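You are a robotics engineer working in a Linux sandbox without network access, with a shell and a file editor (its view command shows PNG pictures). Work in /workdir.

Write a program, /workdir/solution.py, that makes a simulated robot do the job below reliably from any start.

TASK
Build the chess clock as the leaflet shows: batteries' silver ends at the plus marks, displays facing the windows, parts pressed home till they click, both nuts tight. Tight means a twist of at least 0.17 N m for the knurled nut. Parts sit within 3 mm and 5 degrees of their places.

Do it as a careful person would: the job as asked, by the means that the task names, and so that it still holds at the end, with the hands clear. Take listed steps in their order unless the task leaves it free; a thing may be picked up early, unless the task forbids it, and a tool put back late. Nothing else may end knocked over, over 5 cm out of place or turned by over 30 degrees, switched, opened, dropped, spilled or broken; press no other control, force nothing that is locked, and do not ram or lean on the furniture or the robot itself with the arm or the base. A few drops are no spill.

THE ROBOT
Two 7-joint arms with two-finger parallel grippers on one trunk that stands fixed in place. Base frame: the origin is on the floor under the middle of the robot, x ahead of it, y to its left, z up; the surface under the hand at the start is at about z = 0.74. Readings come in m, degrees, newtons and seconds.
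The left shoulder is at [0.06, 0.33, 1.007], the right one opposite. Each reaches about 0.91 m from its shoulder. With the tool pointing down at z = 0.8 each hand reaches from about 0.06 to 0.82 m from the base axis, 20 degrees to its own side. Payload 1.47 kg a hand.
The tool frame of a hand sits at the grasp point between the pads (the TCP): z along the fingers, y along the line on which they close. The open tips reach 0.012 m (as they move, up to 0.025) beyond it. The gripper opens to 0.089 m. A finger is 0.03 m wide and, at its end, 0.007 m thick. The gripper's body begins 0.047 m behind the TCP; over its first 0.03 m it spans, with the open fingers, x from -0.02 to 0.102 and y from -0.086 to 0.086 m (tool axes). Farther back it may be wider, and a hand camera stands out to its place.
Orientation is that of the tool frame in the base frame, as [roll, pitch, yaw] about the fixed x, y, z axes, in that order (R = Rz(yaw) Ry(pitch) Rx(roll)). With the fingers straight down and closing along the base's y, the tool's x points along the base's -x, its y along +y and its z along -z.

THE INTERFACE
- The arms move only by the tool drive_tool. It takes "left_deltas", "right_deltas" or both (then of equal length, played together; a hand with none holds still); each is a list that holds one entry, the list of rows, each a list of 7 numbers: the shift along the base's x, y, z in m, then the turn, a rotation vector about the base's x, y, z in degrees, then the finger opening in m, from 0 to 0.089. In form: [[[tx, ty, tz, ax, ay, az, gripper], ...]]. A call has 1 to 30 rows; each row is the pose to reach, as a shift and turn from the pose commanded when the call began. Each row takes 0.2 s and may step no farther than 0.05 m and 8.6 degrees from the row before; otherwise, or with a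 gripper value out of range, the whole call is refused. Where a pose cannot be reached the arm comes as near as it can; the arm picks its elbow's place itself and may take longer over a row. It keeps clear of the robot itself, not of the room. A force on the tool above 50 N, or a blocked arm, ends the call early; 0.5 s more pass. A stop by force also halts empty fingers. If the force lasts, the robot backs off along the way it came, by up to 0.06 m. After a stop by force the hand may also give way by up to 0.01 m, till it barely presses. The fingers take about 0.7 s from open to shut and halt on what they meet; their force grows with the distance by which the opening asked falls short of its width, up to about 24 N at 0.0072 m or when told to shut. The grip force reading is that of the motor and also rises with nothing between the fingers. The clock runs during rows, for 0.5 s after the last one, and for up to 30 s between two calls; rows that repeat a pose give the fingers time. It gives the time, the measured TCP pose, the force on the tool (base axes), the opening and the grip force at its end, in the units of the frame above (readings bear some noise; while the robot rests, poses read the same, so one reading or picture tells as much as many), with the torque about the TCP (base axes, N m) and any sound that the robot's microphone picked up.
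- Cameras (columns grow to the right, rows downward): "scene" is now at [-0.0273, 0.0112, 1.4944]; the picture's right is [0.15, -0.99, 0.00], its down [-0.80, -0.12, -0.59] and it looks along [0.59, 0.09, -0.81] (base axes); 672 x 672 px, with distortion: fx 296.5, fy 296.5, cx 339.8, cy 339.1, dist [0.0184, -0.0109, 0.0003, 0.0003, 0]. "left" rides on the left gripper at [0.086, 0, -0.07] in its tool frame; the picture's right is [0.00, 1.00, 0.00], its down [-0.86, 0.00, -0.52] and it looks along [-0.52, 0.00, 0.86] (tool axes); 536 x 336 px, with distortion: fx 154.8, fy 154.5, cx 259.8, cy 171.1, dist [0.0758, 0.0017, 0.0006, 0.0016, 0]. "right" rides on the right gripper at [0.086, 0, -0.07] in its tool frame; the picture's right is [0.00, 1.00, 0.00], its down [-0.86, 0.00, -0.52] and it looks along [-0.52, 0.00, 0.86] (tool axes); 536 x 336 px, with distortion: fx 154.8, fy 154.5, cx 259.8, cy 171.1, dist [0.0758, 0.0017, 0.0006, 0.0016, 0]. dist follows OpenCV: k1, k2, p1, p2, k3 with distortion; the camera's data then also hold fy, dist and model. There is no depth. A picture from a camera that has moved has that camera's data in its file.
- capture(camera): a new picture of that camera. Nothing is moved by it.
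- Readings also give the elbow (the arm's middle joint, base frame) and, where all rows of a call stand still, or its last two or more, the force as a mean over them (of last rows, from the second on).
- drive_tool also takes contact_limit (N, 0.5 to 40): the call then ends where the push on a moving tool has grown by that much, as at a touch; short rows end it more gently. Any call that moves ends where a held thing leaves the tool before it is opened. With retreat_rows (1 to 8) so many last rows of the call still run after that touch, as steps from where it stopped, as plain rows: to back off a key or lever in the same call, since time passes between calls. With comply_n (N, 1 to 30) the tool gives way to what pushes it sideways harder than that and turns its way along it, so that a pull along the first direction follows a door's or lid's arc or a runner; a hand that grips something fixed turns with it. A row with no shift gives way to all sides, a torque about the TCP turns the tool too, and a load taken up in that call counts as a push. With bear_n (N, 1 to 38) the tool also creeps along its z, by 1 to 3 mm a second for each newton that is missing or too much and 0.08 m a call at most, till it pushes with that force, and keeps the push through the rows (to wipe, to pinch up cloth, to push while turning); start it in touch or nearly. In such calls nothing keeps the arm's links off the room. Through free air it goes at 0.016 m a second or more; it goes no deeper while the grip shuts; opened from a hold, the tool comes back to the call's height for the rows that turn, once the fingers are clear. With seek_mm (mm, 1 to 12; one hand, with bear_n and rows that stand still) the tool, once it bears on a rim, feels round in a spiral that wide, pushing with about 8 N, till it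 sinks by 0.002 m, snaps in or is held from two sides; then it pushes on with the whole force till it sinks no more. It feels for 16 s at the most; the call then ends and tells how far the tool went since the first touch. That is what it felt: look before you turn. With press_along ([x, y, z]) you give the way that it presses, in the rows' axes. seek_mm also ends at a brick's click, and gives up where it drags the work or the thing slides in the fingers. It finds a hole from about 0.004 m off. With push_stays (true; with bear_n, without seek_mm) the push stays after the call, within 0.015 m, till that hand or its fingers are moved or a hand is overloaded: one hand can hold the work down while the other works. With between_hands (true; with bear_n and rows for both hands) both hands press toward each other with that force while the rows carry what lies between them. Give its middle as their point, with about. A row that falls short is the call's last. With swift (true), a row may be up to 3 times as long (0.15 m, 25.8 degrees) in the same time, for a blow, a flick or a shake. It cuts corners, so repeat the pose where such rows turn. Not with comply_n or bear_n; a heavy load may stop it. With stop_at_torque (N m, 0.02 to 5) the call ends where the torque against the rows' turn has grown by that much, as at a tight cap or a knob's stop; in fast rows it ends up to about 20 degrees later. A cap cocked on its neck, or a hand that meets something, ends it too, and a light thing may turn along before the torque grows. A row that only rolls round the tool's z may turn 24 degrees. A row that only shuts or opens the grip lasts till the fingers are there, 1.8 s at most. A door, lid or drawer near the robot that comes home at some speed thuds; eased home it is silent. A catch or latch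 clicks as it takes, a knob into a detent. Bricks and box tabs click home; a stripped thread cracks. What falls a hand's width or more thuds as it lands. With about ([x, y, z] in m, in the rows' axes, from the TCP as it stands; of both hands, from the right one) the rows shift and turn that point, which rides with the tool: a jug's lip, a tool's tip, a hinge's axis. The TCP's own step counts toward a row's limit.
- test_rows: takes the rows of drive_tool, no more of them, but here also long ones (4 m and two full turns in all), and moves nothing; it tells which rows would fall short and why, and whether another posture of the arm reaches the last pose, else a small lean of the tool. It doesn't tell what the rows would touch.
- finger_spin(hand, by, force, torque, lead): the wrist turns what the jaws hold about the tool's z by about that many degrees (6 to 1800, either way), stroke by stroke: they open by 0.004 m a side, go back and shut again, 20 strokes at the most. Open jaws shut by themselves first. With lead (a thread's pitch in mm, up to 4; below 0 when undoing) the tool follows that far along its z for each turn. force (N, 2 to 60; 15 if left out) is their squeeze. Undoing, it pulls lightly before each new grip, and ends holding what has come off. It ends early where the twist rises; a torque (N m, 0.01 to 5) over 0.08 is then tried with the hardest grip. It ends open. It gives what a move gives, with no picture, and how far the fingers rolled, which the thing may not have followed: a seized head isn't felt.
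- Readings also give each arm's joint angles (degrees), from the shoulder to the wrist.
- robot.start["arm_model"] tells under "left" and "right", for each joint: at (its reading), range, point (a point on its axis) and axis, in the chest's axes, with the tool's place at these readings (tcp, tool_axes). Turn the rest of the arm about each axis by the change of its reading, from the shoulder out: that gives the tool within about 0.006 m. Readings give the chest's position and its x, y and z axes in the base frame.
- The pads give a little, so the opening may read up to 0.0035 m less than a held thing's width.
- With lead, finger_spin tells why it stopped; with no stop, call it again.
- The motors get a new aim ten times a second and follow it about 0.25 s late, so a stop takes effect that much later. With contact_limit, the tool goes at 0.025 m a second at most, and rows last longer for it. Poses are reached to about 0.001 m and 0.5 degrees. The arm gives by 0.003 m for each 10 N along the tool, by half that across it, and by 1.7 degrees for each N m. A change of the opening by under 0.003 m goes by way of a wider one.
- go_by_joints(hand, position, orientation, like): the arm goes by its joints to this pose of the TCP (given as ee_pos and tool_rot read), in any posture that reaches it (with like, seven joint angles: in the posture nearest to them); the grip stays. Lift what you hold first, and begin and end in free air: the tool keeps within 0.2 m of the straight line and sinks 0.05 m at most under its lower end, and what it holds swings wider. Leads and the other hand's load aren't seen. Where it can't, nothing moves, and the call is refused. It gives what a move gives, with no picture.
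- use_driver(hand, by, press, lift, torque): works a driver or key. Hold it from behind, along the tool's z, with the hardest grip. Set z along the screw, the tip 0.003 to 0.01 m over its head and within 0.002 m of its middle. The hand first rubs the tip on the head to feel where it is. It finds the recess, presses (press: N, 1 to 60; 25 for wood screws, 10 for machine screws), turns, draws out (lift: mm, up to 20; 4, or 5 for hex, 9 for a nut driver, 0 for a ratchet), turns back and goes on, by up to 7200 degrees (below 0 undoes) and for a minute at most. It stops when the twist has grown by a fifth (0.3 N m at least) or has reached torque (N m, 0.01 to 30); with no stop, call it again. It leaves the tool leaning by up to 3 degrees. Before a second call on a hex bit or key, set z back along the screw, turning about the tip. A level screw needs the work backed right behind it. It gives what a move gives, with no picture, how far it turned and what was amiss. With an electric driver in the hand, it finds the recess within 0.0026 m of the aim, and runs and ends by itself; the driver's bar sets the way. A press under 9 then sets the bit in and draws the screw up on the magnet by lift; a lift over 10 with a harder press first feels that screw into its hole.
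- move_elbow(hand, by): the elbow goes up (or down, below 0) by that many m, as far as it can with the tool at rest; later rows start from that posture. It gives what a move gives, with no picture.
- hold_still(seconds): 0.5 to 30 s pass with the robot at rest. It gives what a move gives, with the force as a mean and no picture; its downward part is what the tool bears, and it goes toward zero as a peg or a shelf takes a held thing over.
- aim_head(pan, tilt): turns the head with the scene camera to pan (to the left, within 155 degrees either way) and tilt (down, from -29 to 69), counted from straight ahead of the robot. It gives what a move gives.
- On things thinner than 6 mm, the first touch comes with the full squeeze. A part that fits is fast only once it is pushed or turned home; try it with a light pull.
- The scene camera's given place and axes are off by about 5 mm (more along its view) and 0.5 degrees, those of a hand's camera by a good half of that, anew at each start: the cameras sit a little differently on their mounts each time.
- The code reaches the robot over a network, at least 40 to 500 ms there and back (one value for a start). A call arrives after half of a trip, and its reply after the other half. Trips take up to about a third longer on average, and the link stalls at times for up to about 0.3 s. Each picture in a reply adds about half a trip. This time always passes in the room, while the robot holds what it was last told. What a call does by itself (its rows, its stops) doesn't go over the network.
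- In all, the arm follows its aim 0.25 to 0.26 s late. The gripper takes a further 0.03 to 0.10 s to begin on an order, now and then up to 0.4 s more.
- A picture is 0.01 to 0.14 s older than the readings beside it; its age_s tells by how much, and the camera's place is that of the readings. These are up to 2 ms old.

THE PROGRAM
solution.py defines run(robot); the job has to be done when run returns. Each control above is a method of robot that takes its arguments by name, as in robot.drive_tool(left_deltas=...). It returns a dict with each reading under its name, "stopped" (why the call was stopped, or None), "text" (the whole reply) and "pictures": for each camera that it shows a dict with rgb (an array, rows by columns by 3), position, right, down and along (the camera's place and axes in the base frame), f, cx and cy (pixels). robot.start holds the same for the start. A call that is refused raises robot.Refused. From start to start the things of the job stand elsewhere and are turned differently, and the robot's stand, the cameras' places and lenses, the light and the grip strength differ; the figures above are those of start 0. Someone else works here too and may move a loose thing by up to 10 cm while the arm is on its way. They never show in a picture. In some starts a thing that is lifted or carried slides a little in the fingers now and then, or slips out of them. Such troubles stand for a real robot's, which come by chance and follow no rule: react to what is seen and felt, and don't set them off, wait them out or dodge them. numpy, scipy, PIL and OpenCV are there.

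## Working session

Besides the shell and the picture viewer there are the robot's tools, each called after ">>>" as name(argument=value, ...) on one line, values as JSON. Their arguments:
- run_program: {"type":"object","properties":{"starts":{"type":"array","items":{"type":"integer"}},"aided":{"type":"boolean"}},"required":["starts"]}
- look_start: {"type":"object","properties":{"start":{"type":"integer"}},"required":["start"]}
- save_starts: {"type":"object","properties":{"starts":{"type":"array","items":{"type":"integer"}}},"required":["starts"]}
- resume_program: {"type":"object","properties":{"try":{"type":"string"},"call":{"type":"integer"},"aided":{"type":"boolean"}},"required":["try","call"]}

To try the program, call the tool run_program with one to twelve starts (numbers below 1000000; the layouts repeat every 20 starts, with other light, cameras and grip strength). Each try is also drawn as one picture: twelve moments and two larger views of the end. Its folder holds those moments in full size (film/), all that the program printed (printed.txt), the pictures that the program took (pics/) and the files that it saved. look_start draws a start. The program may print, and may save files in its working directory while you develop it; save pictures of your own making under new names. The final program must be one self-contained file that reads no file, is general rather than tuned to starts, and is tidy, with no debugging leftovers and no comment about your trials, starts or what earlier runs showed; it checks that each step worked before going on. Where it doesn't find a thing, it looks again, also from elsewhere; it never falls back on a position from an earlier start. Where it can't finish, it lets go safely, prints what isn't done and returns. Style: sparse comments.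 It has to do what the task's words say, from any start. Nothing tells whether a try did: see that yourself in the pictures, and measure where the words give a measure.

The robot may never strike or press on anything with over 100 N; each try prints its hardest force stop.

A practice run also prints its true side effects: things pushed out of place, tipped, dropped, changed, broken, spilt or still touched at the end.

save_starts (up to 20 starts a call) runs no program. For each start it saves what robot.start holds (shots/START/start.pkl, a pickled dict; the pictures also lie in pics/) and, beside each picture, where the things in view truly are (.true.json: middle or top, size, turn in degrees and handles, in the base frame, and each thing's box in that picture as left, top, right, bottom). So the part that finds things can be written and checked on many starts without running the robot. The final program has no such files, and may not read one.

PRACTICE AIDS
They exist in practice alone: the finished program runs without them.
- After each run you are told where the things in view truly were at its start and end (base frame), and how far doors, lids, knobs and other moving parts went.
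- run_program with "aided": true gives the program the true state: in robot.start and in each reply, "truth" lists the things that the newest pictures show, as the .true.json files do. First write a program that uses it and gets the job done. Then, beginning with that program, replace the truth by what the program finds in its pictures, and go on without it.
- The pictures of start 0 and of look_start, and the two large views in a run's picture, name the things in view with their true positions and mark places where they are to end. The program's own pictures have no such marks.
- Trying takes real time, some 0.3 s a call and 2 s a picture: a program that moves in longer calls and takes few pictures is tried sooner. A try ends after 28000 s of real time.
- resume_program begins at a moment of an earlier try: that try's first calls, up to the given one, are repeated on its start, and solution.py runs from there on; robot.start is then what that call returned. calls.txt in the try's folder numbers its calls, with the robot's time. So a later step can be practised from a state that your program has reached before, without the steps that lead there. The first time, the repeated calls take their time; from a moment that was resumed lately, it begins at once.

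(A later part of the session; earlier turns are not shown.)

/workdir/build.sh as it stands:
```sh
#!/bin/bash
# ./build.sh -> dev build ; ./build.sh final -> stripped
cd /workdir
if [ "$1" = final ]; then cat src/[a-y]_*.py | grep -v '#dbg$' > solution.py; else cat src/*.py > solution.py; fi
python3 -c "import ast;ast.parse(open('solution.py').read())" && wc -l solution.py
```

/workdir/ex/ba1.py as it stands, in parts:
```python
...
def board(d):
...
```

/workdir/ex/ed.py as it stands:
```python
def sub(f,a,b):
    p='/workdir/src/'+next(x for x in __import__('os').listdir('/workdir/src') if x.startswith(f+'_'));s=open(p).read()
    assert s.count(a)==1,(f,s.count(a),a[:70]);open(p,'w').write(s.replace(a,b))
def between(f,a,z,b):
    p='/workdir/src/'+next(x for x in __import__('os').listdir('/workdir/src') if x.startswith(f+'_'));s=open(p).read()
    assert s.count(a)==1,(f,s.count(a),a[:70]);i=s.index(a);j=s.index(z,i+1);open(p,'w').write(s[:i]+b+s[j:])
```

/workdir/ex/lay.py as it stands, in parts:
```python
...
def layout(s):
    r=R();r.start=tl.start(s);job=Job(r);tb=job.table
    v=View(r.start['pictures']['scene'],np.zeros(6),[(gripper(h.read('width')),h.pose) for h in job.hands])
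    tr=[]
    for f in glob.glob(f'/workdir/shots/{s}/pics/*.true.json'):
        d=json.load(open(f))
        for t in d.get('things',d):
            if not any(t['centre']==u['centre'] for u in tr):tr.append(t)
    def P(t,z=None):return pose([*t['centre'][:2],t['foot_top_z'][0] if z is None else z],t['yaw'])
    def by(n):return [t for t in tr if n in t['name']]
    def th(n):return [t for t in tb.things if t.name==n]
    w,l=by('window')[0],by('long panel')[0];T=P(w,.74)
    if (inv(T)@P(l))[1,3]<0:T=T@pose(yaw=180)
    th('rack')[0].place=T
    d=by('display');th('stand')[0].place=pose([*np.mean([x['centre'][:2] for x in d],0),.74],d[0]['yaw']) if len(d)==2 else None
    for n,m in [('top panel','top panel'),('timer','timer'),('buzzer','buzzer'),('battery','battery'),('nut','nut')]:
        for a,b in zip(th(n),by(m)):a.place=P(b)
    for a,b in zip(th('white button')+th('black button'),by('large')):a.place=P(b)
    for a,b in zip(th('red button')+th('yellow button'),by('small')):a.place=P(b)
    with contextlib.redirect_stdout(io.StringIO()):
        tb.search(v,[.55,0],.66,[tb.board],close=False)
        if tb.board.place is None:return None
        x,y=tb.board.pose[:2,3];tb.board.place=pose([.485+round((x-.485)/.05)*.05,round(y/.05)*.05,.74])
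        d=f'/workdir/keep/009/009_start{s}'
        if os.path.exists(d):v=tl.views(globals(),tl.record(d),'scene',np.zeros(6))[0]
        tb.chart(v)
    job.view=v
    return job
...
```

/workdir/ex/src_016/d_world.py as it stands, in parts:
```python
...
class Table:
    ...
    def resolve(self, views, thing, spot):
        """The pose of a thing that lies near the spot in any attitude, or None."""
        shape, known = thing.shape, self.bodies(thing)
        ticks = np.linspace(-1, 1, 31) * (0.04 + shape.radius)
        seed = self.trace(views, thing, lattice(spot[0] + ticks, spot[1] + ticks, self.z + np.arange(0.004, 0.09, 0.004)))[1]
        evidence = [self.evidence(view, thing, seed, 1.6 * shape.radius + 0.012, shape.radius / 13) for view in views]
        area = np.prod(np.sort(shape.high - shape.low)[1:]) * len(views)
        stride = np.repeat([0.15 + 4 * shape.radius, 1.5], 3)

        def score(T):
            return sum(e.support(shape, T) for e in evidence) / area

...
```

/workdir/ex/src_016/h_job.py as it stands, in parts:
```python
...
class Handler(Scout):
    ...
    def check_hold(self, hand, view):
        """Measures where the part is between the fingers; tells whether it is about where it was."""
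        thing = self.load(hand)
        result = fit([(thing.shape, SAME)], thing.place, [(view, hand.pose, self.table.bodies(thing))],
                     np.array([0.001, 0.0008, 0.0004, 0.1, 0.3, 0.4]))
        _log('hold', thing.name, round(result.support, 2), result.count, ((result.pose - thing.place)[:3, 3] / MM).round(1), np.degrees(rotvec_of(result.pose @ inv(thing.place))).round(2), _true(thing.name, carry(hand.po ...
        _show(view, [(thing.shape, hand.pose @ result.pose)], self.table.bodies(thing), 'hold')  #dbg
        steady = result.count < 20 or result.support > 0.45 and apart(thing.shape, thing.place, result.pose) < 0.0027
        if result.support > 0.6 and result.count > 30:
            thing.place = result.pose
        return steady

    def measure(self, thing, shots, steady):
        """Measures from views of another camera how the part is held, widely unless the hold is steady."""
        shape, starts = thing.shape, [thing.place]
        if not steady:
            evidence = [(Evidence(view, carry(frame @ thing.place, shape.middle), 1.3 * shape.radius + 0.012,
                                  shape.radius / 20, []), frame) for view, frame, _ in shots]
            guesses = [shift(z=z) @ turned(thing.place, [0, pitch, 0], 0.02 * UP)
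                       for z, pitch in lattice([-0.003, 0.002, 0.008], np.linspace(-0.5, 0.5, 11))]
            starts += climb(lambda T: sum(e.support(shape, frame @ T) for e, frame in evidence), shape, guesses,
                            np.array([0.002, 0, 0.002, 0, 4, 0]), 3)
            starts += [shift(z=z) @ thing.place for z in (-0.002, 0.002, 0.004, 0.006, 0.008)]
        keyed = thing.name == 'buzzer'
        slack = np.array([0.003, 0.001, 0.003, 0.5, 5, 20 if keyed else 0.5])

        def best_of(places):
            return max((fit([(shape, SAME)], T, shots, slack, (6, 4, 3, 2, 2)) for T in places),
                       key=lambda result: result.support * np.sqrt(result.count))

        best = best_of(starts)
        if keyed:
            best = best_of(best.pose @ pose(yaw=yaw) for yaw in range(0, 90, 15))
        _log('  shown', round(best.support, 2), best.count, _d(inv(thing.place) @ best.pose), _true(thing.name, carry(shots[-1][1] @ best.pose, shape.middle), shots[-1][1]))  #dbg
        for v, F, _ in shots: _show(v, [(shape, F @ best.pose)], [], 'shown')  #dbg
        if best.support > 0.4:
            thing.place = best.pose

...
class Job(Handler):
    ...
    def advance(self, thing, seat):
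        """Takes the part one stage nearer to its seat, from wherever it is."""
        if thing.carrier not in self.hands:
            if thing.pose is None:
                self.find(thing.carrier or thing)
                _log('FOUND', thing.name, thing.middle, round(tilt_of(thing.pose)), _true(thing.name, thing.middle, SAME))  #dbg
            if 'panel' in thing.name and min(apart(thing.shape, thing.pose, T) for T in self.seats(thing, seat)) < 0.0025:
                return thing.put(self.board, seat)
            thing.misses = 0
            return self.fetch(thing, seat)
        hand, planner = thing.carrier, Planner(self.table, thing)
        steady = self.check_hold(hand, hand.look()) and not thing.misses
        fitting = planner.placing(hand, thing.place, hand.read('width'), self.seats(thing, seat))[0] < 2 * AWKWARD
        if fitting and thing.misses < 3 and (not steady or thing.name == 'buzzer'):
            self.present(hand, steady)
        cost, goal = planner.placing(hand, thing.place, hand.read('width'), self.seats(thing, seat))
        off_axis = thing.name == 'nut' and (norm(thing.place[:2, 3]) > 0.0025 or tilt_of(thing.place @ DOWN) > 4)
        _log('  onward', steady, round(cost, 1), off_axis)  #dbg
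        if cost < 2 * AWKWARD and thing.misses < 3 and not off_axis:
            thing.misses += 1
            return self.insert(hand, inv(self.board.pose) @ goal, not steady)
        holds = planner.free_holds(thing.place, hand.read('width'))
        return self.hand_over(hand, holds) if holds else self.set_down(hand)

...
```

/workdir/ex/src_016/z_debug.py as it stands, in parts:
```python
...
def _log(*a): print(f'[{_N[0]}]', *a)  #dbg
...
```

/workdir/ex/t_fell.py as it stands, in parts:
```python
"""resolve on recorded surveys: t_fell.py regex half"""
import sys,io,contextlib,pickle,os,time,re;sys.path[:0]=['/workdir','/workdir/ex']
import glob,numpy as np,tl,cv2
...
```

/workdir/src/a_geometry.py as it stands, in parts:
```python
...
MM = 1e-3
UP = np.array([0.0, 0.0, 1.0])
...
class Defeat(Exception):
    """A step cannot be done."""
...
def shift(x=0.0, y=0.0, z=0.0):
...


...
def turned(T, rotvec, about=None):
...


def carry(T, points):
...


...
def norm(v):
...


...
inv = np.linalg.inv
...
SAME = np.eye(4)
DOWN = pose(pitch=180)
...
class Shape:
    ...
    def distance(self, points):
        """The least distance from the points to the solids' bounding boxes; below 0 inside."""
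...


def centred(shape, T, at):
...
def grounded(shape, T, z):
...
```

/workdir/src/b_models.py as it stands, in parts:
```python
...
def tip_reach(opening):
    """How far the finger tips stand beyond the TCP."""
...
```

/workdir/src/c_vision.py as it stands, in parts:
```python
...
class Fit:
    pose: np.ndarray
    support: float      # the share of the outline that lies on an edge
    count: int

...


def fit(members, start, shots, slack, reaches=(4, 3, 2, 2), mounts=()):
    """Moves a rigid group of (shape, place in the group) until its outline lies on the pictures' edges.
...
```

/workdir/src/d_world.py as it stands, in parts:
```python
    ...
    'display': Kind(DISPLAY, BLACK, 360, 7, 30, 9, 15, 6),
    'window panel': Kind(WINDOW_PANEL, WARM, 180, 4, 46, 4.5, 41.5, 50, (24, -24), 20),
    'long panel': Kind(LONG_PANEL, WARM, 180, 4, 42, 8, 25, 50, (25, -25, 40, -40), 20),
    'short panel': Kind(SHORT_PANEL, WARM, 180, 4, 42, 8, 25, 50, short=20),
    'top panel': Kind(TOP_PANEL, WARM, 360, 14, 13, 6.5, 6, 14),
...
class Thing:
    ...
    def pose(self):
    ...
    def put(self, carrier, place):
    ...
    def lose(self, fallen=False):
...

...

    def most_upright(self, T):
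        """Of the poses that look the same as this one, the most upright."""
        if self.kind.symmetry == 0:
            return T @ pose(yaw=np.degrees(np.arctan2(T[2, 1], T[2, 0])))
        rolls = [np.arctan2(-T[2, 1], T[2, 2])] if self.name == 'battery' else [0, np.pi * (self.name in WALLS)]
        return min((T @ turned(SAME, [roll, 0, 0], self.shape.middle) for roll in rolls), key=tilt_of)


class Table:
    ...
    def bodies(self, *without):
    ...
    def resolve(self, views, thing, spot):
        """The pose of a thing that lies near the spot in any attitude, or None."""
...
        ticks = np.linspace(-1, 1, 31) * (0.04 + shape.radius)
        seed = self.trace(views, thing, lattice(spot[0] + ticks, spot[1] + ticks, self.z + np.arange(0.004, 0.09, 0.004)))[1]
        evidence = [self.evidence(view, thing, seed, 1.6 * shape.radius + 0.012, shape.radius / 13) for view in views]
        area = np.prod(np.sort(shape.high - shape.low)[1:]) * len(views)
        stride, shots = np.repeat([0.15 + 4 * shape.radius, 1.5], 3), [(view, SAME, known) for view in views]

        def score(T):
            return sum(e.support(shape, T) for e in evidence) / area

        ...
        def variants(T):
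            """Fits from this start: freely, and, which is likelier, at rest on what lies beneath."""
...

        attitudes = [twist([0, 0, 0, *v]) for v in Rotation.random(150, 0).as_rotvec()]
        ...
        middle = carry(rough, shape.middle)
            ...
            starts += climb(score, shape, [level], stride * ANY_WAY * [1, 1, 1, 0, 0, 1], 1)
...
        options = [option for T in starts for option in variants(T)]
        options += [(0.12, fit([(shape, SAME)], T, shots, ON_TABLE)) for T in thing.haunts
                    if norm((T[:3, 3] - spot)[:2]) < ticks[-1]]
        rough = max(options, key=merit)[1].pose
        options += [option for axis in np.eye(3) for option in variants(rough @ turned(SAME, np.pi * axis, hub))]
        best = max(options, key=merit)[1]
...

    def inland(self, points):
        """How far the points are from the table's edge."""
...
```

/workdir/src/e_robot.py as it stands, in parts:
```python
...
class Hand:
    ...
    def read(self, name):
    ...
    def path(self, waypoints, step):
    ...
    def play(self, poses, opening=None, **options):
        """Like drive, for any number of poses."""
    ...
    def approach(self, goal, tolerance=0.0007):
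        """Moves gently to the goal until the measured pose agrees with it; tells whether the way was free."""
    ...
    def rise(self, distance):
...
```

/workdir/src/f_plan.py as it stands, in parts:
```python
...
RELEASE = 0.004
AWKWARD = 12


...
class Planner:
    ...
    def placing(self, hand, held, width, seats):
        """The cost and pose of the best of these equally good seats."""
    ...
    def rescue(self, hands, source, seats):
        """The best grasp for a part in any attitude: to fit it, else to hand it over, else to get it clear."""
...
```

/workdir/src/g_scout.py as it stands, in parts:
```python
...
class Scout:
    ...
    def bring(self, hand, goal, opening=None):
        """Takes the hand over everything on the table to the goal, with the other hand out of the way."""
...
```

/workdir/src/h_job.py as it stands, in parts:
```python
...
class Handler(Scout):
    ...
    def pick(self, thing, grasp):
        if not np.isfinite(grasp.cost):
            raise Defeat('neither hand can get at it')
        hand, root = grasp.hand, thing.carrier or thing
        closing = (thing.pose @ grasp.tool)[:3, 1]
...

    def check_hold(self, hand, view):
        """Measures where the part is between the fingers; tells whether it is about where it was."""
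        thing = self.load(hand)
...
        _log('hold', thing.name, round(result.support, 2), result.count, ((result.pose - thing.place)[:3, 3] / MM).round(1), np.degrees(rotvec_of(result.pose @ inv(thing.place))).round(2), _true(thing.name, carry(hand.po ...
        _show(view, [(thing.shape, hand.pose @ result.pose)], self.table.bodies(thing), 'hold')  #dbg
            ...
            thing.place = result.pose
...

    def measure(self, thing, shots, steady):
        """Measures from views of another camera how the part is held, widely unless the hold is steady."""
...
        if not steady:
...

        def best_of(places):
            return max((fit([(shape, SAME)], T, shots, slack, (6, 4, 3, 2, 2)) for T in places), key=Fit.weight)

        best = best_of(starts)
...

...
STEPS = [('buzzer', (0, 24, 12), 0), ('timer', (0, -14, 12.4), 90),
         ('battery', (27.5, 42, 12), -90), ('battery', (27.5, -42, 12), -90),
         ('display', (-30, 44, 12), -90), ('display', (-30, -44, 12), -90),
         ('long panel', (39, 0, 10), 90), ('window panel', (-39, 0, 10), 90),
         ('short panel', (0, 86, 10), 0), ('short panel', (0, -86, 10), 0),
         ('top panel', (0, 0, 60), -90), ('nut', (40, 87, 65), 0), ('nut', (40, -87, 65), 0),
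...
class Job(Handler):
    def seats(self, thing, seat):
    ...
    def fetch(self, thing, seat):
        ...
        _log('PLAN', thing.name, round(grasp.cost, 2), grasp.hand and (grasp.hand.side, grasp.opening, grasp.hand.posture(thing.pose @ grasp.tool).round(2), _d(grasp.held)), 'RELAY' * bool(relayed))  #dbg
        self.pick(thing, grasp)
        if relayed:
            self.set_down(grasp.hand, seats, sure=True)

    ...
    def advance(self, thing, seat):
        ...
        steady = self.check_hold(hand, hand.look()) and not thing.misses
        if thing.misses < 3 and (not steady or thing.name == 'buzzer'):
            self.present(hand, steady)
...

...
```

View /workdir/v/a.png

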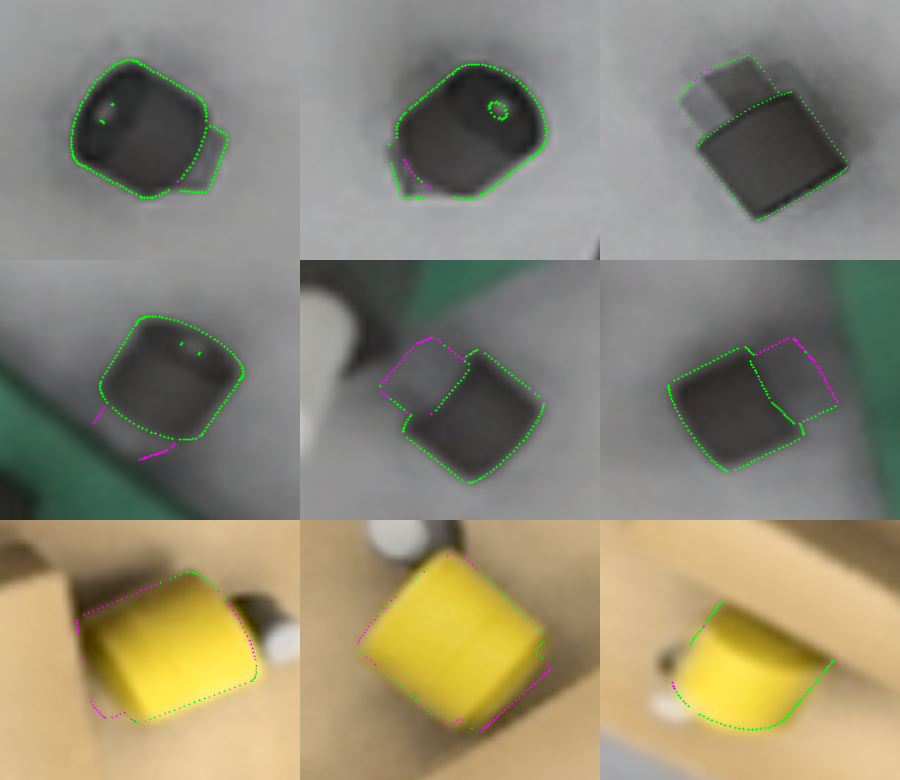

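```bash
cd /workdir && python3 - <<'EOF'
import sys;sys.path[:0]=['/workdir/ex']
from ed import *
sub('d',"""        options = [option for T in starts for option in variants(T)]
""","""        if not thing.kind.symmetry:
            starts += [pose(carry(rough, hub), yaw, 90) @ shift(*-hub) for yaw in range(0, 360, 30)]
        options = [option for T in starts for option in variants(T)]
""")
sub('d',"np.pi * axis, shape.centre[0]))]","np.pi * axis, hub))]")
sub('d',"        shape, known = thing.shape, self.bodies(thing)\n","        shape, hub, known = thing.shape, thing.shape.centre[0], self.bodies(thing)\n")
sub('d','''    def most_upright''','''    def places(self):
        """Its place and, for a round thing that has fallen, the like-looking one that is upside down."""
        flipped = self.place @ turned(SAME, [np.pi, 0, 0], self.shape.centre[0])
        return [self.place] + [flipped] * (self.fallen and not self.kind.symmetry)

    def most_upright''')
sub('c','''    count: int

''','''    count: int

    def weight(self):
        return self.support * np.sqrt(self.count)

''')
between('h',"        result = fit([(thing.shape, SAME)], thing.place, [(view, hand.pose","        _log('hold'",'''        shots, slack = [(view, hand.pose, self.table.bodies(thing))], np.array([0.001, 0.0008, 0.0004, 0.1, 0.3, 0.4])
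        result, *rivals = (fit([(thing.shape, SAME)], place, shots, slack) for place in thing.places())
''')
sub('h',"        return steady\n","        return steady and all(rival.weight() < 1.1 * result.weight() for rival in rivals)\n")
sub('h',"shape, starts = thing.shape, [thing.place]","shape, starts = thing.shape, thing.places()")
sub('h',"""for T in places),
                       key=lambda result: result.support * np.sqrt(result.count))""","for T in places), key=Fit.weight)")
sub('h',"""        fitting = planner.placing(hand, thing.place, hand.read('width'), self.seats(thing, seat))[0] < 2 * AWKWARD
        if fitting and thing.misses < 3""","        if thing.misses < 3")
EOF
./build.sh; time ex/two ex/t_fell.py 'buzzer|button|016_8' | cut -c1-; export OMP_NUM_THREADS=1; (python3 ex/lay.py 0 5 7 8 > /tmp/a.txt 2>&1 & python3 ex/lay.py 10 11 12 19 > /tmp/b.txt 2>&1; wait); cat /tmp/a.txt /tmp/b.txt
```

```text
1836 solution.py
016_11 503 yellow button  FOUND far e229.2 tilt 180 0 0.748 0.1 2.83 0.96 610 0.55 11s
016_4 120 buzzer  FOUND  e5.4 tilt 90 90 0.747 0.1 2.62 0.8 448 0.66 12s
14 ok
016_16 732 yellow button  FOUND  e2.7 tilt 90 90 0.813 0.1 2.43 0.65 386 0.62 17s
15 ok
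0 [0.48 0.1 ] 7s 
5 [ 0.64 -0.1 ] 7s batte:10(p4 l8 a6) batte:6(p4 l8 a0) batte:8(p4 l16 a0) batte:13(p9 l16 a0) nut:inf
7 [ 0.58 -0.05] 8s batte:6(p4 l0 a0) batte:6(p4 l0 a0) batte:9(p3 l26 a0) batte:13(p5 l26 a3)
8 [ 0.54 -0.05] 8s 
10 [0.54 0.05] 10s batte:6(p4 l0 a0) batte:6(p3 l0 a0) red b:9(p0 l36 a0)
11 [ 0.48 -0.05] 9s batte:6(p4 l0 a0) batte:6(p4 l0 a0) batte:11(p5 l26 a0)
12 [0.64 0.  ] 7s timer:23(p3 l26 a6) batte:6(p4 l0 a0) batte:6(p4 l8 a0) batte:6(p4 l8 a0) long :7(p0 l0 a9) nut:inf
19 [ 0.64 -0.05] 6s batte:6(p4 l0 a0) batte:13(p5 l26 a0) batte:8(p4 l16 a0) nut:inf
real	3m28.911s
user	6m30.944s
sys	0m2.670s
```

```bash
cd /workdir && python3 - <<'EOF'
import sys;sys.path[:0]=['/workdir/ex']
from ed import *
s=open('src/f_plan.py').read().rstrip('\n')
s+='''

    def shoves(self, hands, source):
        """Pushes that take a hemmed-in part to more room: cost, hand, the tool's first pose, and the move."""
        shape = self.kind.shape
        outline, middle = carry(source, shape.points[::3]), carry(source, shape.middle)
        bottom = max(outline[:, 2].min(), self.table.z)
        obstacles = self.points[self.points[:, 2] > bottom + 0.002]
        level = source[:, np.abs(source[2, :3]).argmin()]
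        for yaw in np.degrees(np.arctan2(level[1], level[0])) + np.arange(0, 360, 30):
            way = pose(yaw=yaw)[:3, 0]
            behind = middle + way * (((outline - middle) @ way).min() - 0.011)
            for move in np.outer([0.02, 0.04, 0.06, 0.08, 0.1], way):
                moved = outline + move + 0.001 * UP
                if min(s.distance(carry(inv(T), moved)) for s, T in self.bodies) < -0.0005 or self.table.inland(moved).min() < 0.02:
                    break
                near = carry(inv(source), obstacles - move)
                crowd = ((near > shape.low - 0.02) & (near < shape.high + 0.02)).all(1).sum()
                for hand, turn in product(hands, (90, -90)):
                    T = pose([*behind[:2], bottom + 0.0012 + tip_reach(0)], yaw + turn) @ DOWN
                    cost = max(self.cost(hand, shift(*share * move) @ T, 0, 0.08) for share in (0, 0.5, 1))
                    yield cost + np.sqrt(crowd) + 30 * norm(move), hand, T, move


'''
open('src/f_plan.py','w').write(s)
sub('h','''        if not np.isfinite(grasp.cost):
            raise Defeat('neither hand can get at it')
        hand, root''','''        hand, root''')
sub('h','''    def check_hold''','''    def nudge(self, thing):
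        """Pushes a part that no grasp fits away from what hems it in."""
        cost, hand, start, move = min(Planner(self.table, thing).shoves(self.hands, thing.pose), key=first, default=[np.inf] * 4)
        _log('NUDGE', thing.name, cost, move)  #dbg
        if cost > HOPELESS:
            raise Defeat('neither hand can get at it')
        self.bring(hand, shift(z=0.06) @ start, 0.0)
        if hand.approach(start):
            hand.play(hand.path([shift(*move) @ hand.aim], 0.005), contact_limit=4)
            thing.put(None, shift(*(hand.pose - start)[:2, 3]) @ thing.pose)
        thing.lose(fallen=True)
        hand.rise(0.08)

    def check_hold''')
sub('h','''        self.pick(thing, grasp)
        if relayed:''','''        if grasp.cost > HOPELESS:
            self.nudge(thing)
            return
        self.pick(thing, grasp)
        if relayed:''')
sub('f',"AWKWARD = 12\n","AWKWARD, HOPELESS = 12, 50      # costs\n")
EOF
./build.sh; grep -H "PLAN" keep/016/016_start{1,4,5,8,11,16}/log.txt | sed 's/keep.016.016_start//; s/.log.txt//' | awk '{c=($4 ~ /^[0-9i]/)?$4:$5; if (c>12 || c=="inf") print $1,$3,c}' | tr '\n' ';'; echo; ./ev 016 5 | head -24
cat > /tmp/t.py <<'EOF'
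import sys,time;sys.path[:0]=['/workdir','/workdir/ex']
from lay import *
job=layout(3);tb=job.table;B=tb.board.pose
for name,T in [('long panel',pose([.075,0,0],90,0,90)),('window panel',pose([-.075,0.02,0],95,0,90)),('short panel',pose([0,.122,0],0,0,90)),('display',pose([-.067,.04,0],90,0,90)),('buzzer',pose([.015,.01,0.01])),('buzzer',pose([-.015,.04,0.01])),('timer',pose([-.017,-.03,0.01],90)),('battery',pose([.012,-.05,0.01],90)),('battery',pose([.054,-.05,0.0],90)),('display',pose([-.013,.05,0.01],90,0,10))]:
    t=next(x for x in tb.things if x.name==name);old=t.carrier,t.place
    P=B@grounded(t.shape,centred(t.shape,T,T[:3,3]),T[2,3]);t.put(None,P);pl=Planner(tb,t);_,at,yaw=next(x for x in STEPS if x[0]==name);t0=time.time()
    g=pl.rescue(job.hands,P,job.seats(t,pose(np.array(at)*MM,yaw)));t1=time.time()
    c,h,S,m=min(pl.shoves(job.hands,P),key=first,default=[np.inf]*4);t2=time.time()
    g2=pl.rescue(job.hands,shift(*m)@P,job.seats(t,pose(np.array(at)*MM,yaw))) if c<1e3 else g
    print(name,T[:2,3]*1e3,f'rescue {g.cost:.0f} ({t1-t0:.0f}s) shove {c:.0f}',m*1e3,f'({t2-t1:.0f}s) then {g2.cost:.0f}');t.put(*old)
EOF
OMP_NUM_THREADS=1 python3 /tmp/t.py
```

```text
1871 solution.py
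1:[105] buzzer 18.48;1:[124] buzzer 21.82;1:[371] battery 19.48;4:[91] buzzer 22.33;4:[120] buzzer 38.13;4:[149] buzzer 15.81;4:[210] buzzer 15.78;4:[247] buzzer 16.41;4:[288] buzzer 15.79;4:[338] buzzer 18.46;4:[704] battery 30.35;4:[839] display 20.23;5:[138] window 21.48;5:[164] window 43.22;5:[184] window 52.22;5:[197] window 57.58;5:[211] window 52.19;5:[226] window 65.1;5:[247] window 124.46;5:[259] window 56.88;5:[274] window 59.29;5:[289] window 54.08;5:[303] window 54.81;5:[318] window inf;5:[384] short 15.0;5:[618] short 19.31;11:[144] nut 18.84;11:[343] white 16.18;11:[432] black 14.96;11:[503] yellow 15.72;16:[146] nut 24.08;16:[171] nut 75.15;16:[196] nut 43.31;16:[211] nut 24.11;16:[309] nut 24.67;16:[325] nut 15.42;16:[346] nut 72.16;16:[389] nut 62.52;16:[732] yellow 20.2;16:[789] red 26.95;16:[817] red 17.31;16:[847] red 17.31;
== 5
[85] DROP long panel 0.6
[87] TROUBLE long panel it has left the fingers
[94] FOUND long panel [0.686 0.022 0.765] 1 e [ 0.8 0.1 -0.2]
[127] DROP window panel 1.0
[129] TROUBLE window panel it has left the fingers
[138] FOUND window panel [ 0.545 -0.103 0.744 ] 86 e [-0.2 0.3 -2. ]
[153] TROUBLE window panel the fingers did not close on it
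[164] FOUND window panel [ 0.561 -0.103 0.742] 90 e [-0.4 -0.2 -0.2]
[184] FOUND window panel [ 0.561 -0.103 0.742] 90 e [-0.2 -0.2 -0.2]
[197] FOUND window panel [ 0.561 -0.103 0.742] 90 e [-0.2 -0.3 -0.2]
[226] FOUND window panel [ 0.561 -0.103 0.742] 89 e [-0.3 -0.2 -0.8]
[259] FOUND window panel [ 0.561 -0.103 0.742] 90 e [-0.3 -0.3 -0.2]
[274] FOUND window panel [ 0.561 -0.103 0.742] 90 e [-0.1 -0.2 -0.2]
[289] FOUND window panel [ 0.561 -0.103 0.742] 90 e [-0.3 -0.2 -0.2]
[303] FOUND window panel [ 0.561 -0.103 0.742] 90 e [-0.2 -0.3 -0.2]
[318] FOUND window panel [ 0.561 -0.103 0.742] 89 e [-0.3 -0.3 -0.9]
[318] DEFEAT window panel neither hand can get at it
[334] DROP short panel 0.1
[336] TROUBLE short panel it has left the fingers
[384] FOUND short panel [0.497 0.25 0.746] 88 e [104.1 -5. 22.1]
[393] HANDOVER short panel 
[404] taken 0.006
[431] taken 0.007
long panel [75.  0.] rescue 35 (7s) shove 23 [ 0. 80.  0.] (1s) then 20
window panel [-75.  20.] rescue 47 (5s) shove 64 [-16.38 -11.47   0.  ] (0s) then 21
short panel [  0. 122.] rescue 18 (2s) shove 3 [100.   0.   0.] (0s) then 18
display [-67.  40.] rescue 16 (3s) shove 17 [ -0. -20.   0.] (1s) then 16
buzzer [15. 10.] rescue 7 (91s) shove inf inf (0s) then 7
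buzzer [-15.  40.] rescue 7 (80s) shove 26 [ 0. 80.  0.] (0s) then 4
timer [-17. -30.] rescue 68 (27s) shove 36 [  -0. -100.    0.] (0s) then 6
battery [ 12. -50.] rescue 31 (24s) shove 33 [ -0. -80.   0.] (1s) then 6
battery [ 54. -50.] rescue 12 (9s) shove 24 [34.64 20.    0.  ] (1s) then 10
display [-13.  50.] rescue 13 (18s) shove 33 [ 0. 80.  0.] (0s) then 4
```

```bash
cd /workdir && ls && wc -l src/*.py
```

```text
build.sh
ev
ex
f
keep
lg
pics
runs
shots
sl
solution.py
src
start0
tl.py
v
  207 src/a_geometry.py
   80 src/b_models.py
  271 src/c_vision.py
  293 src/d_world.py
  178 src/e_robot.py
  174 src/f_plan.py
  200 src/g_scout.py
  425 src/h_job.py
   43 src/z_debug.py
 1871 total
# notes
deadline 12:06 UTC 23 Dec
```

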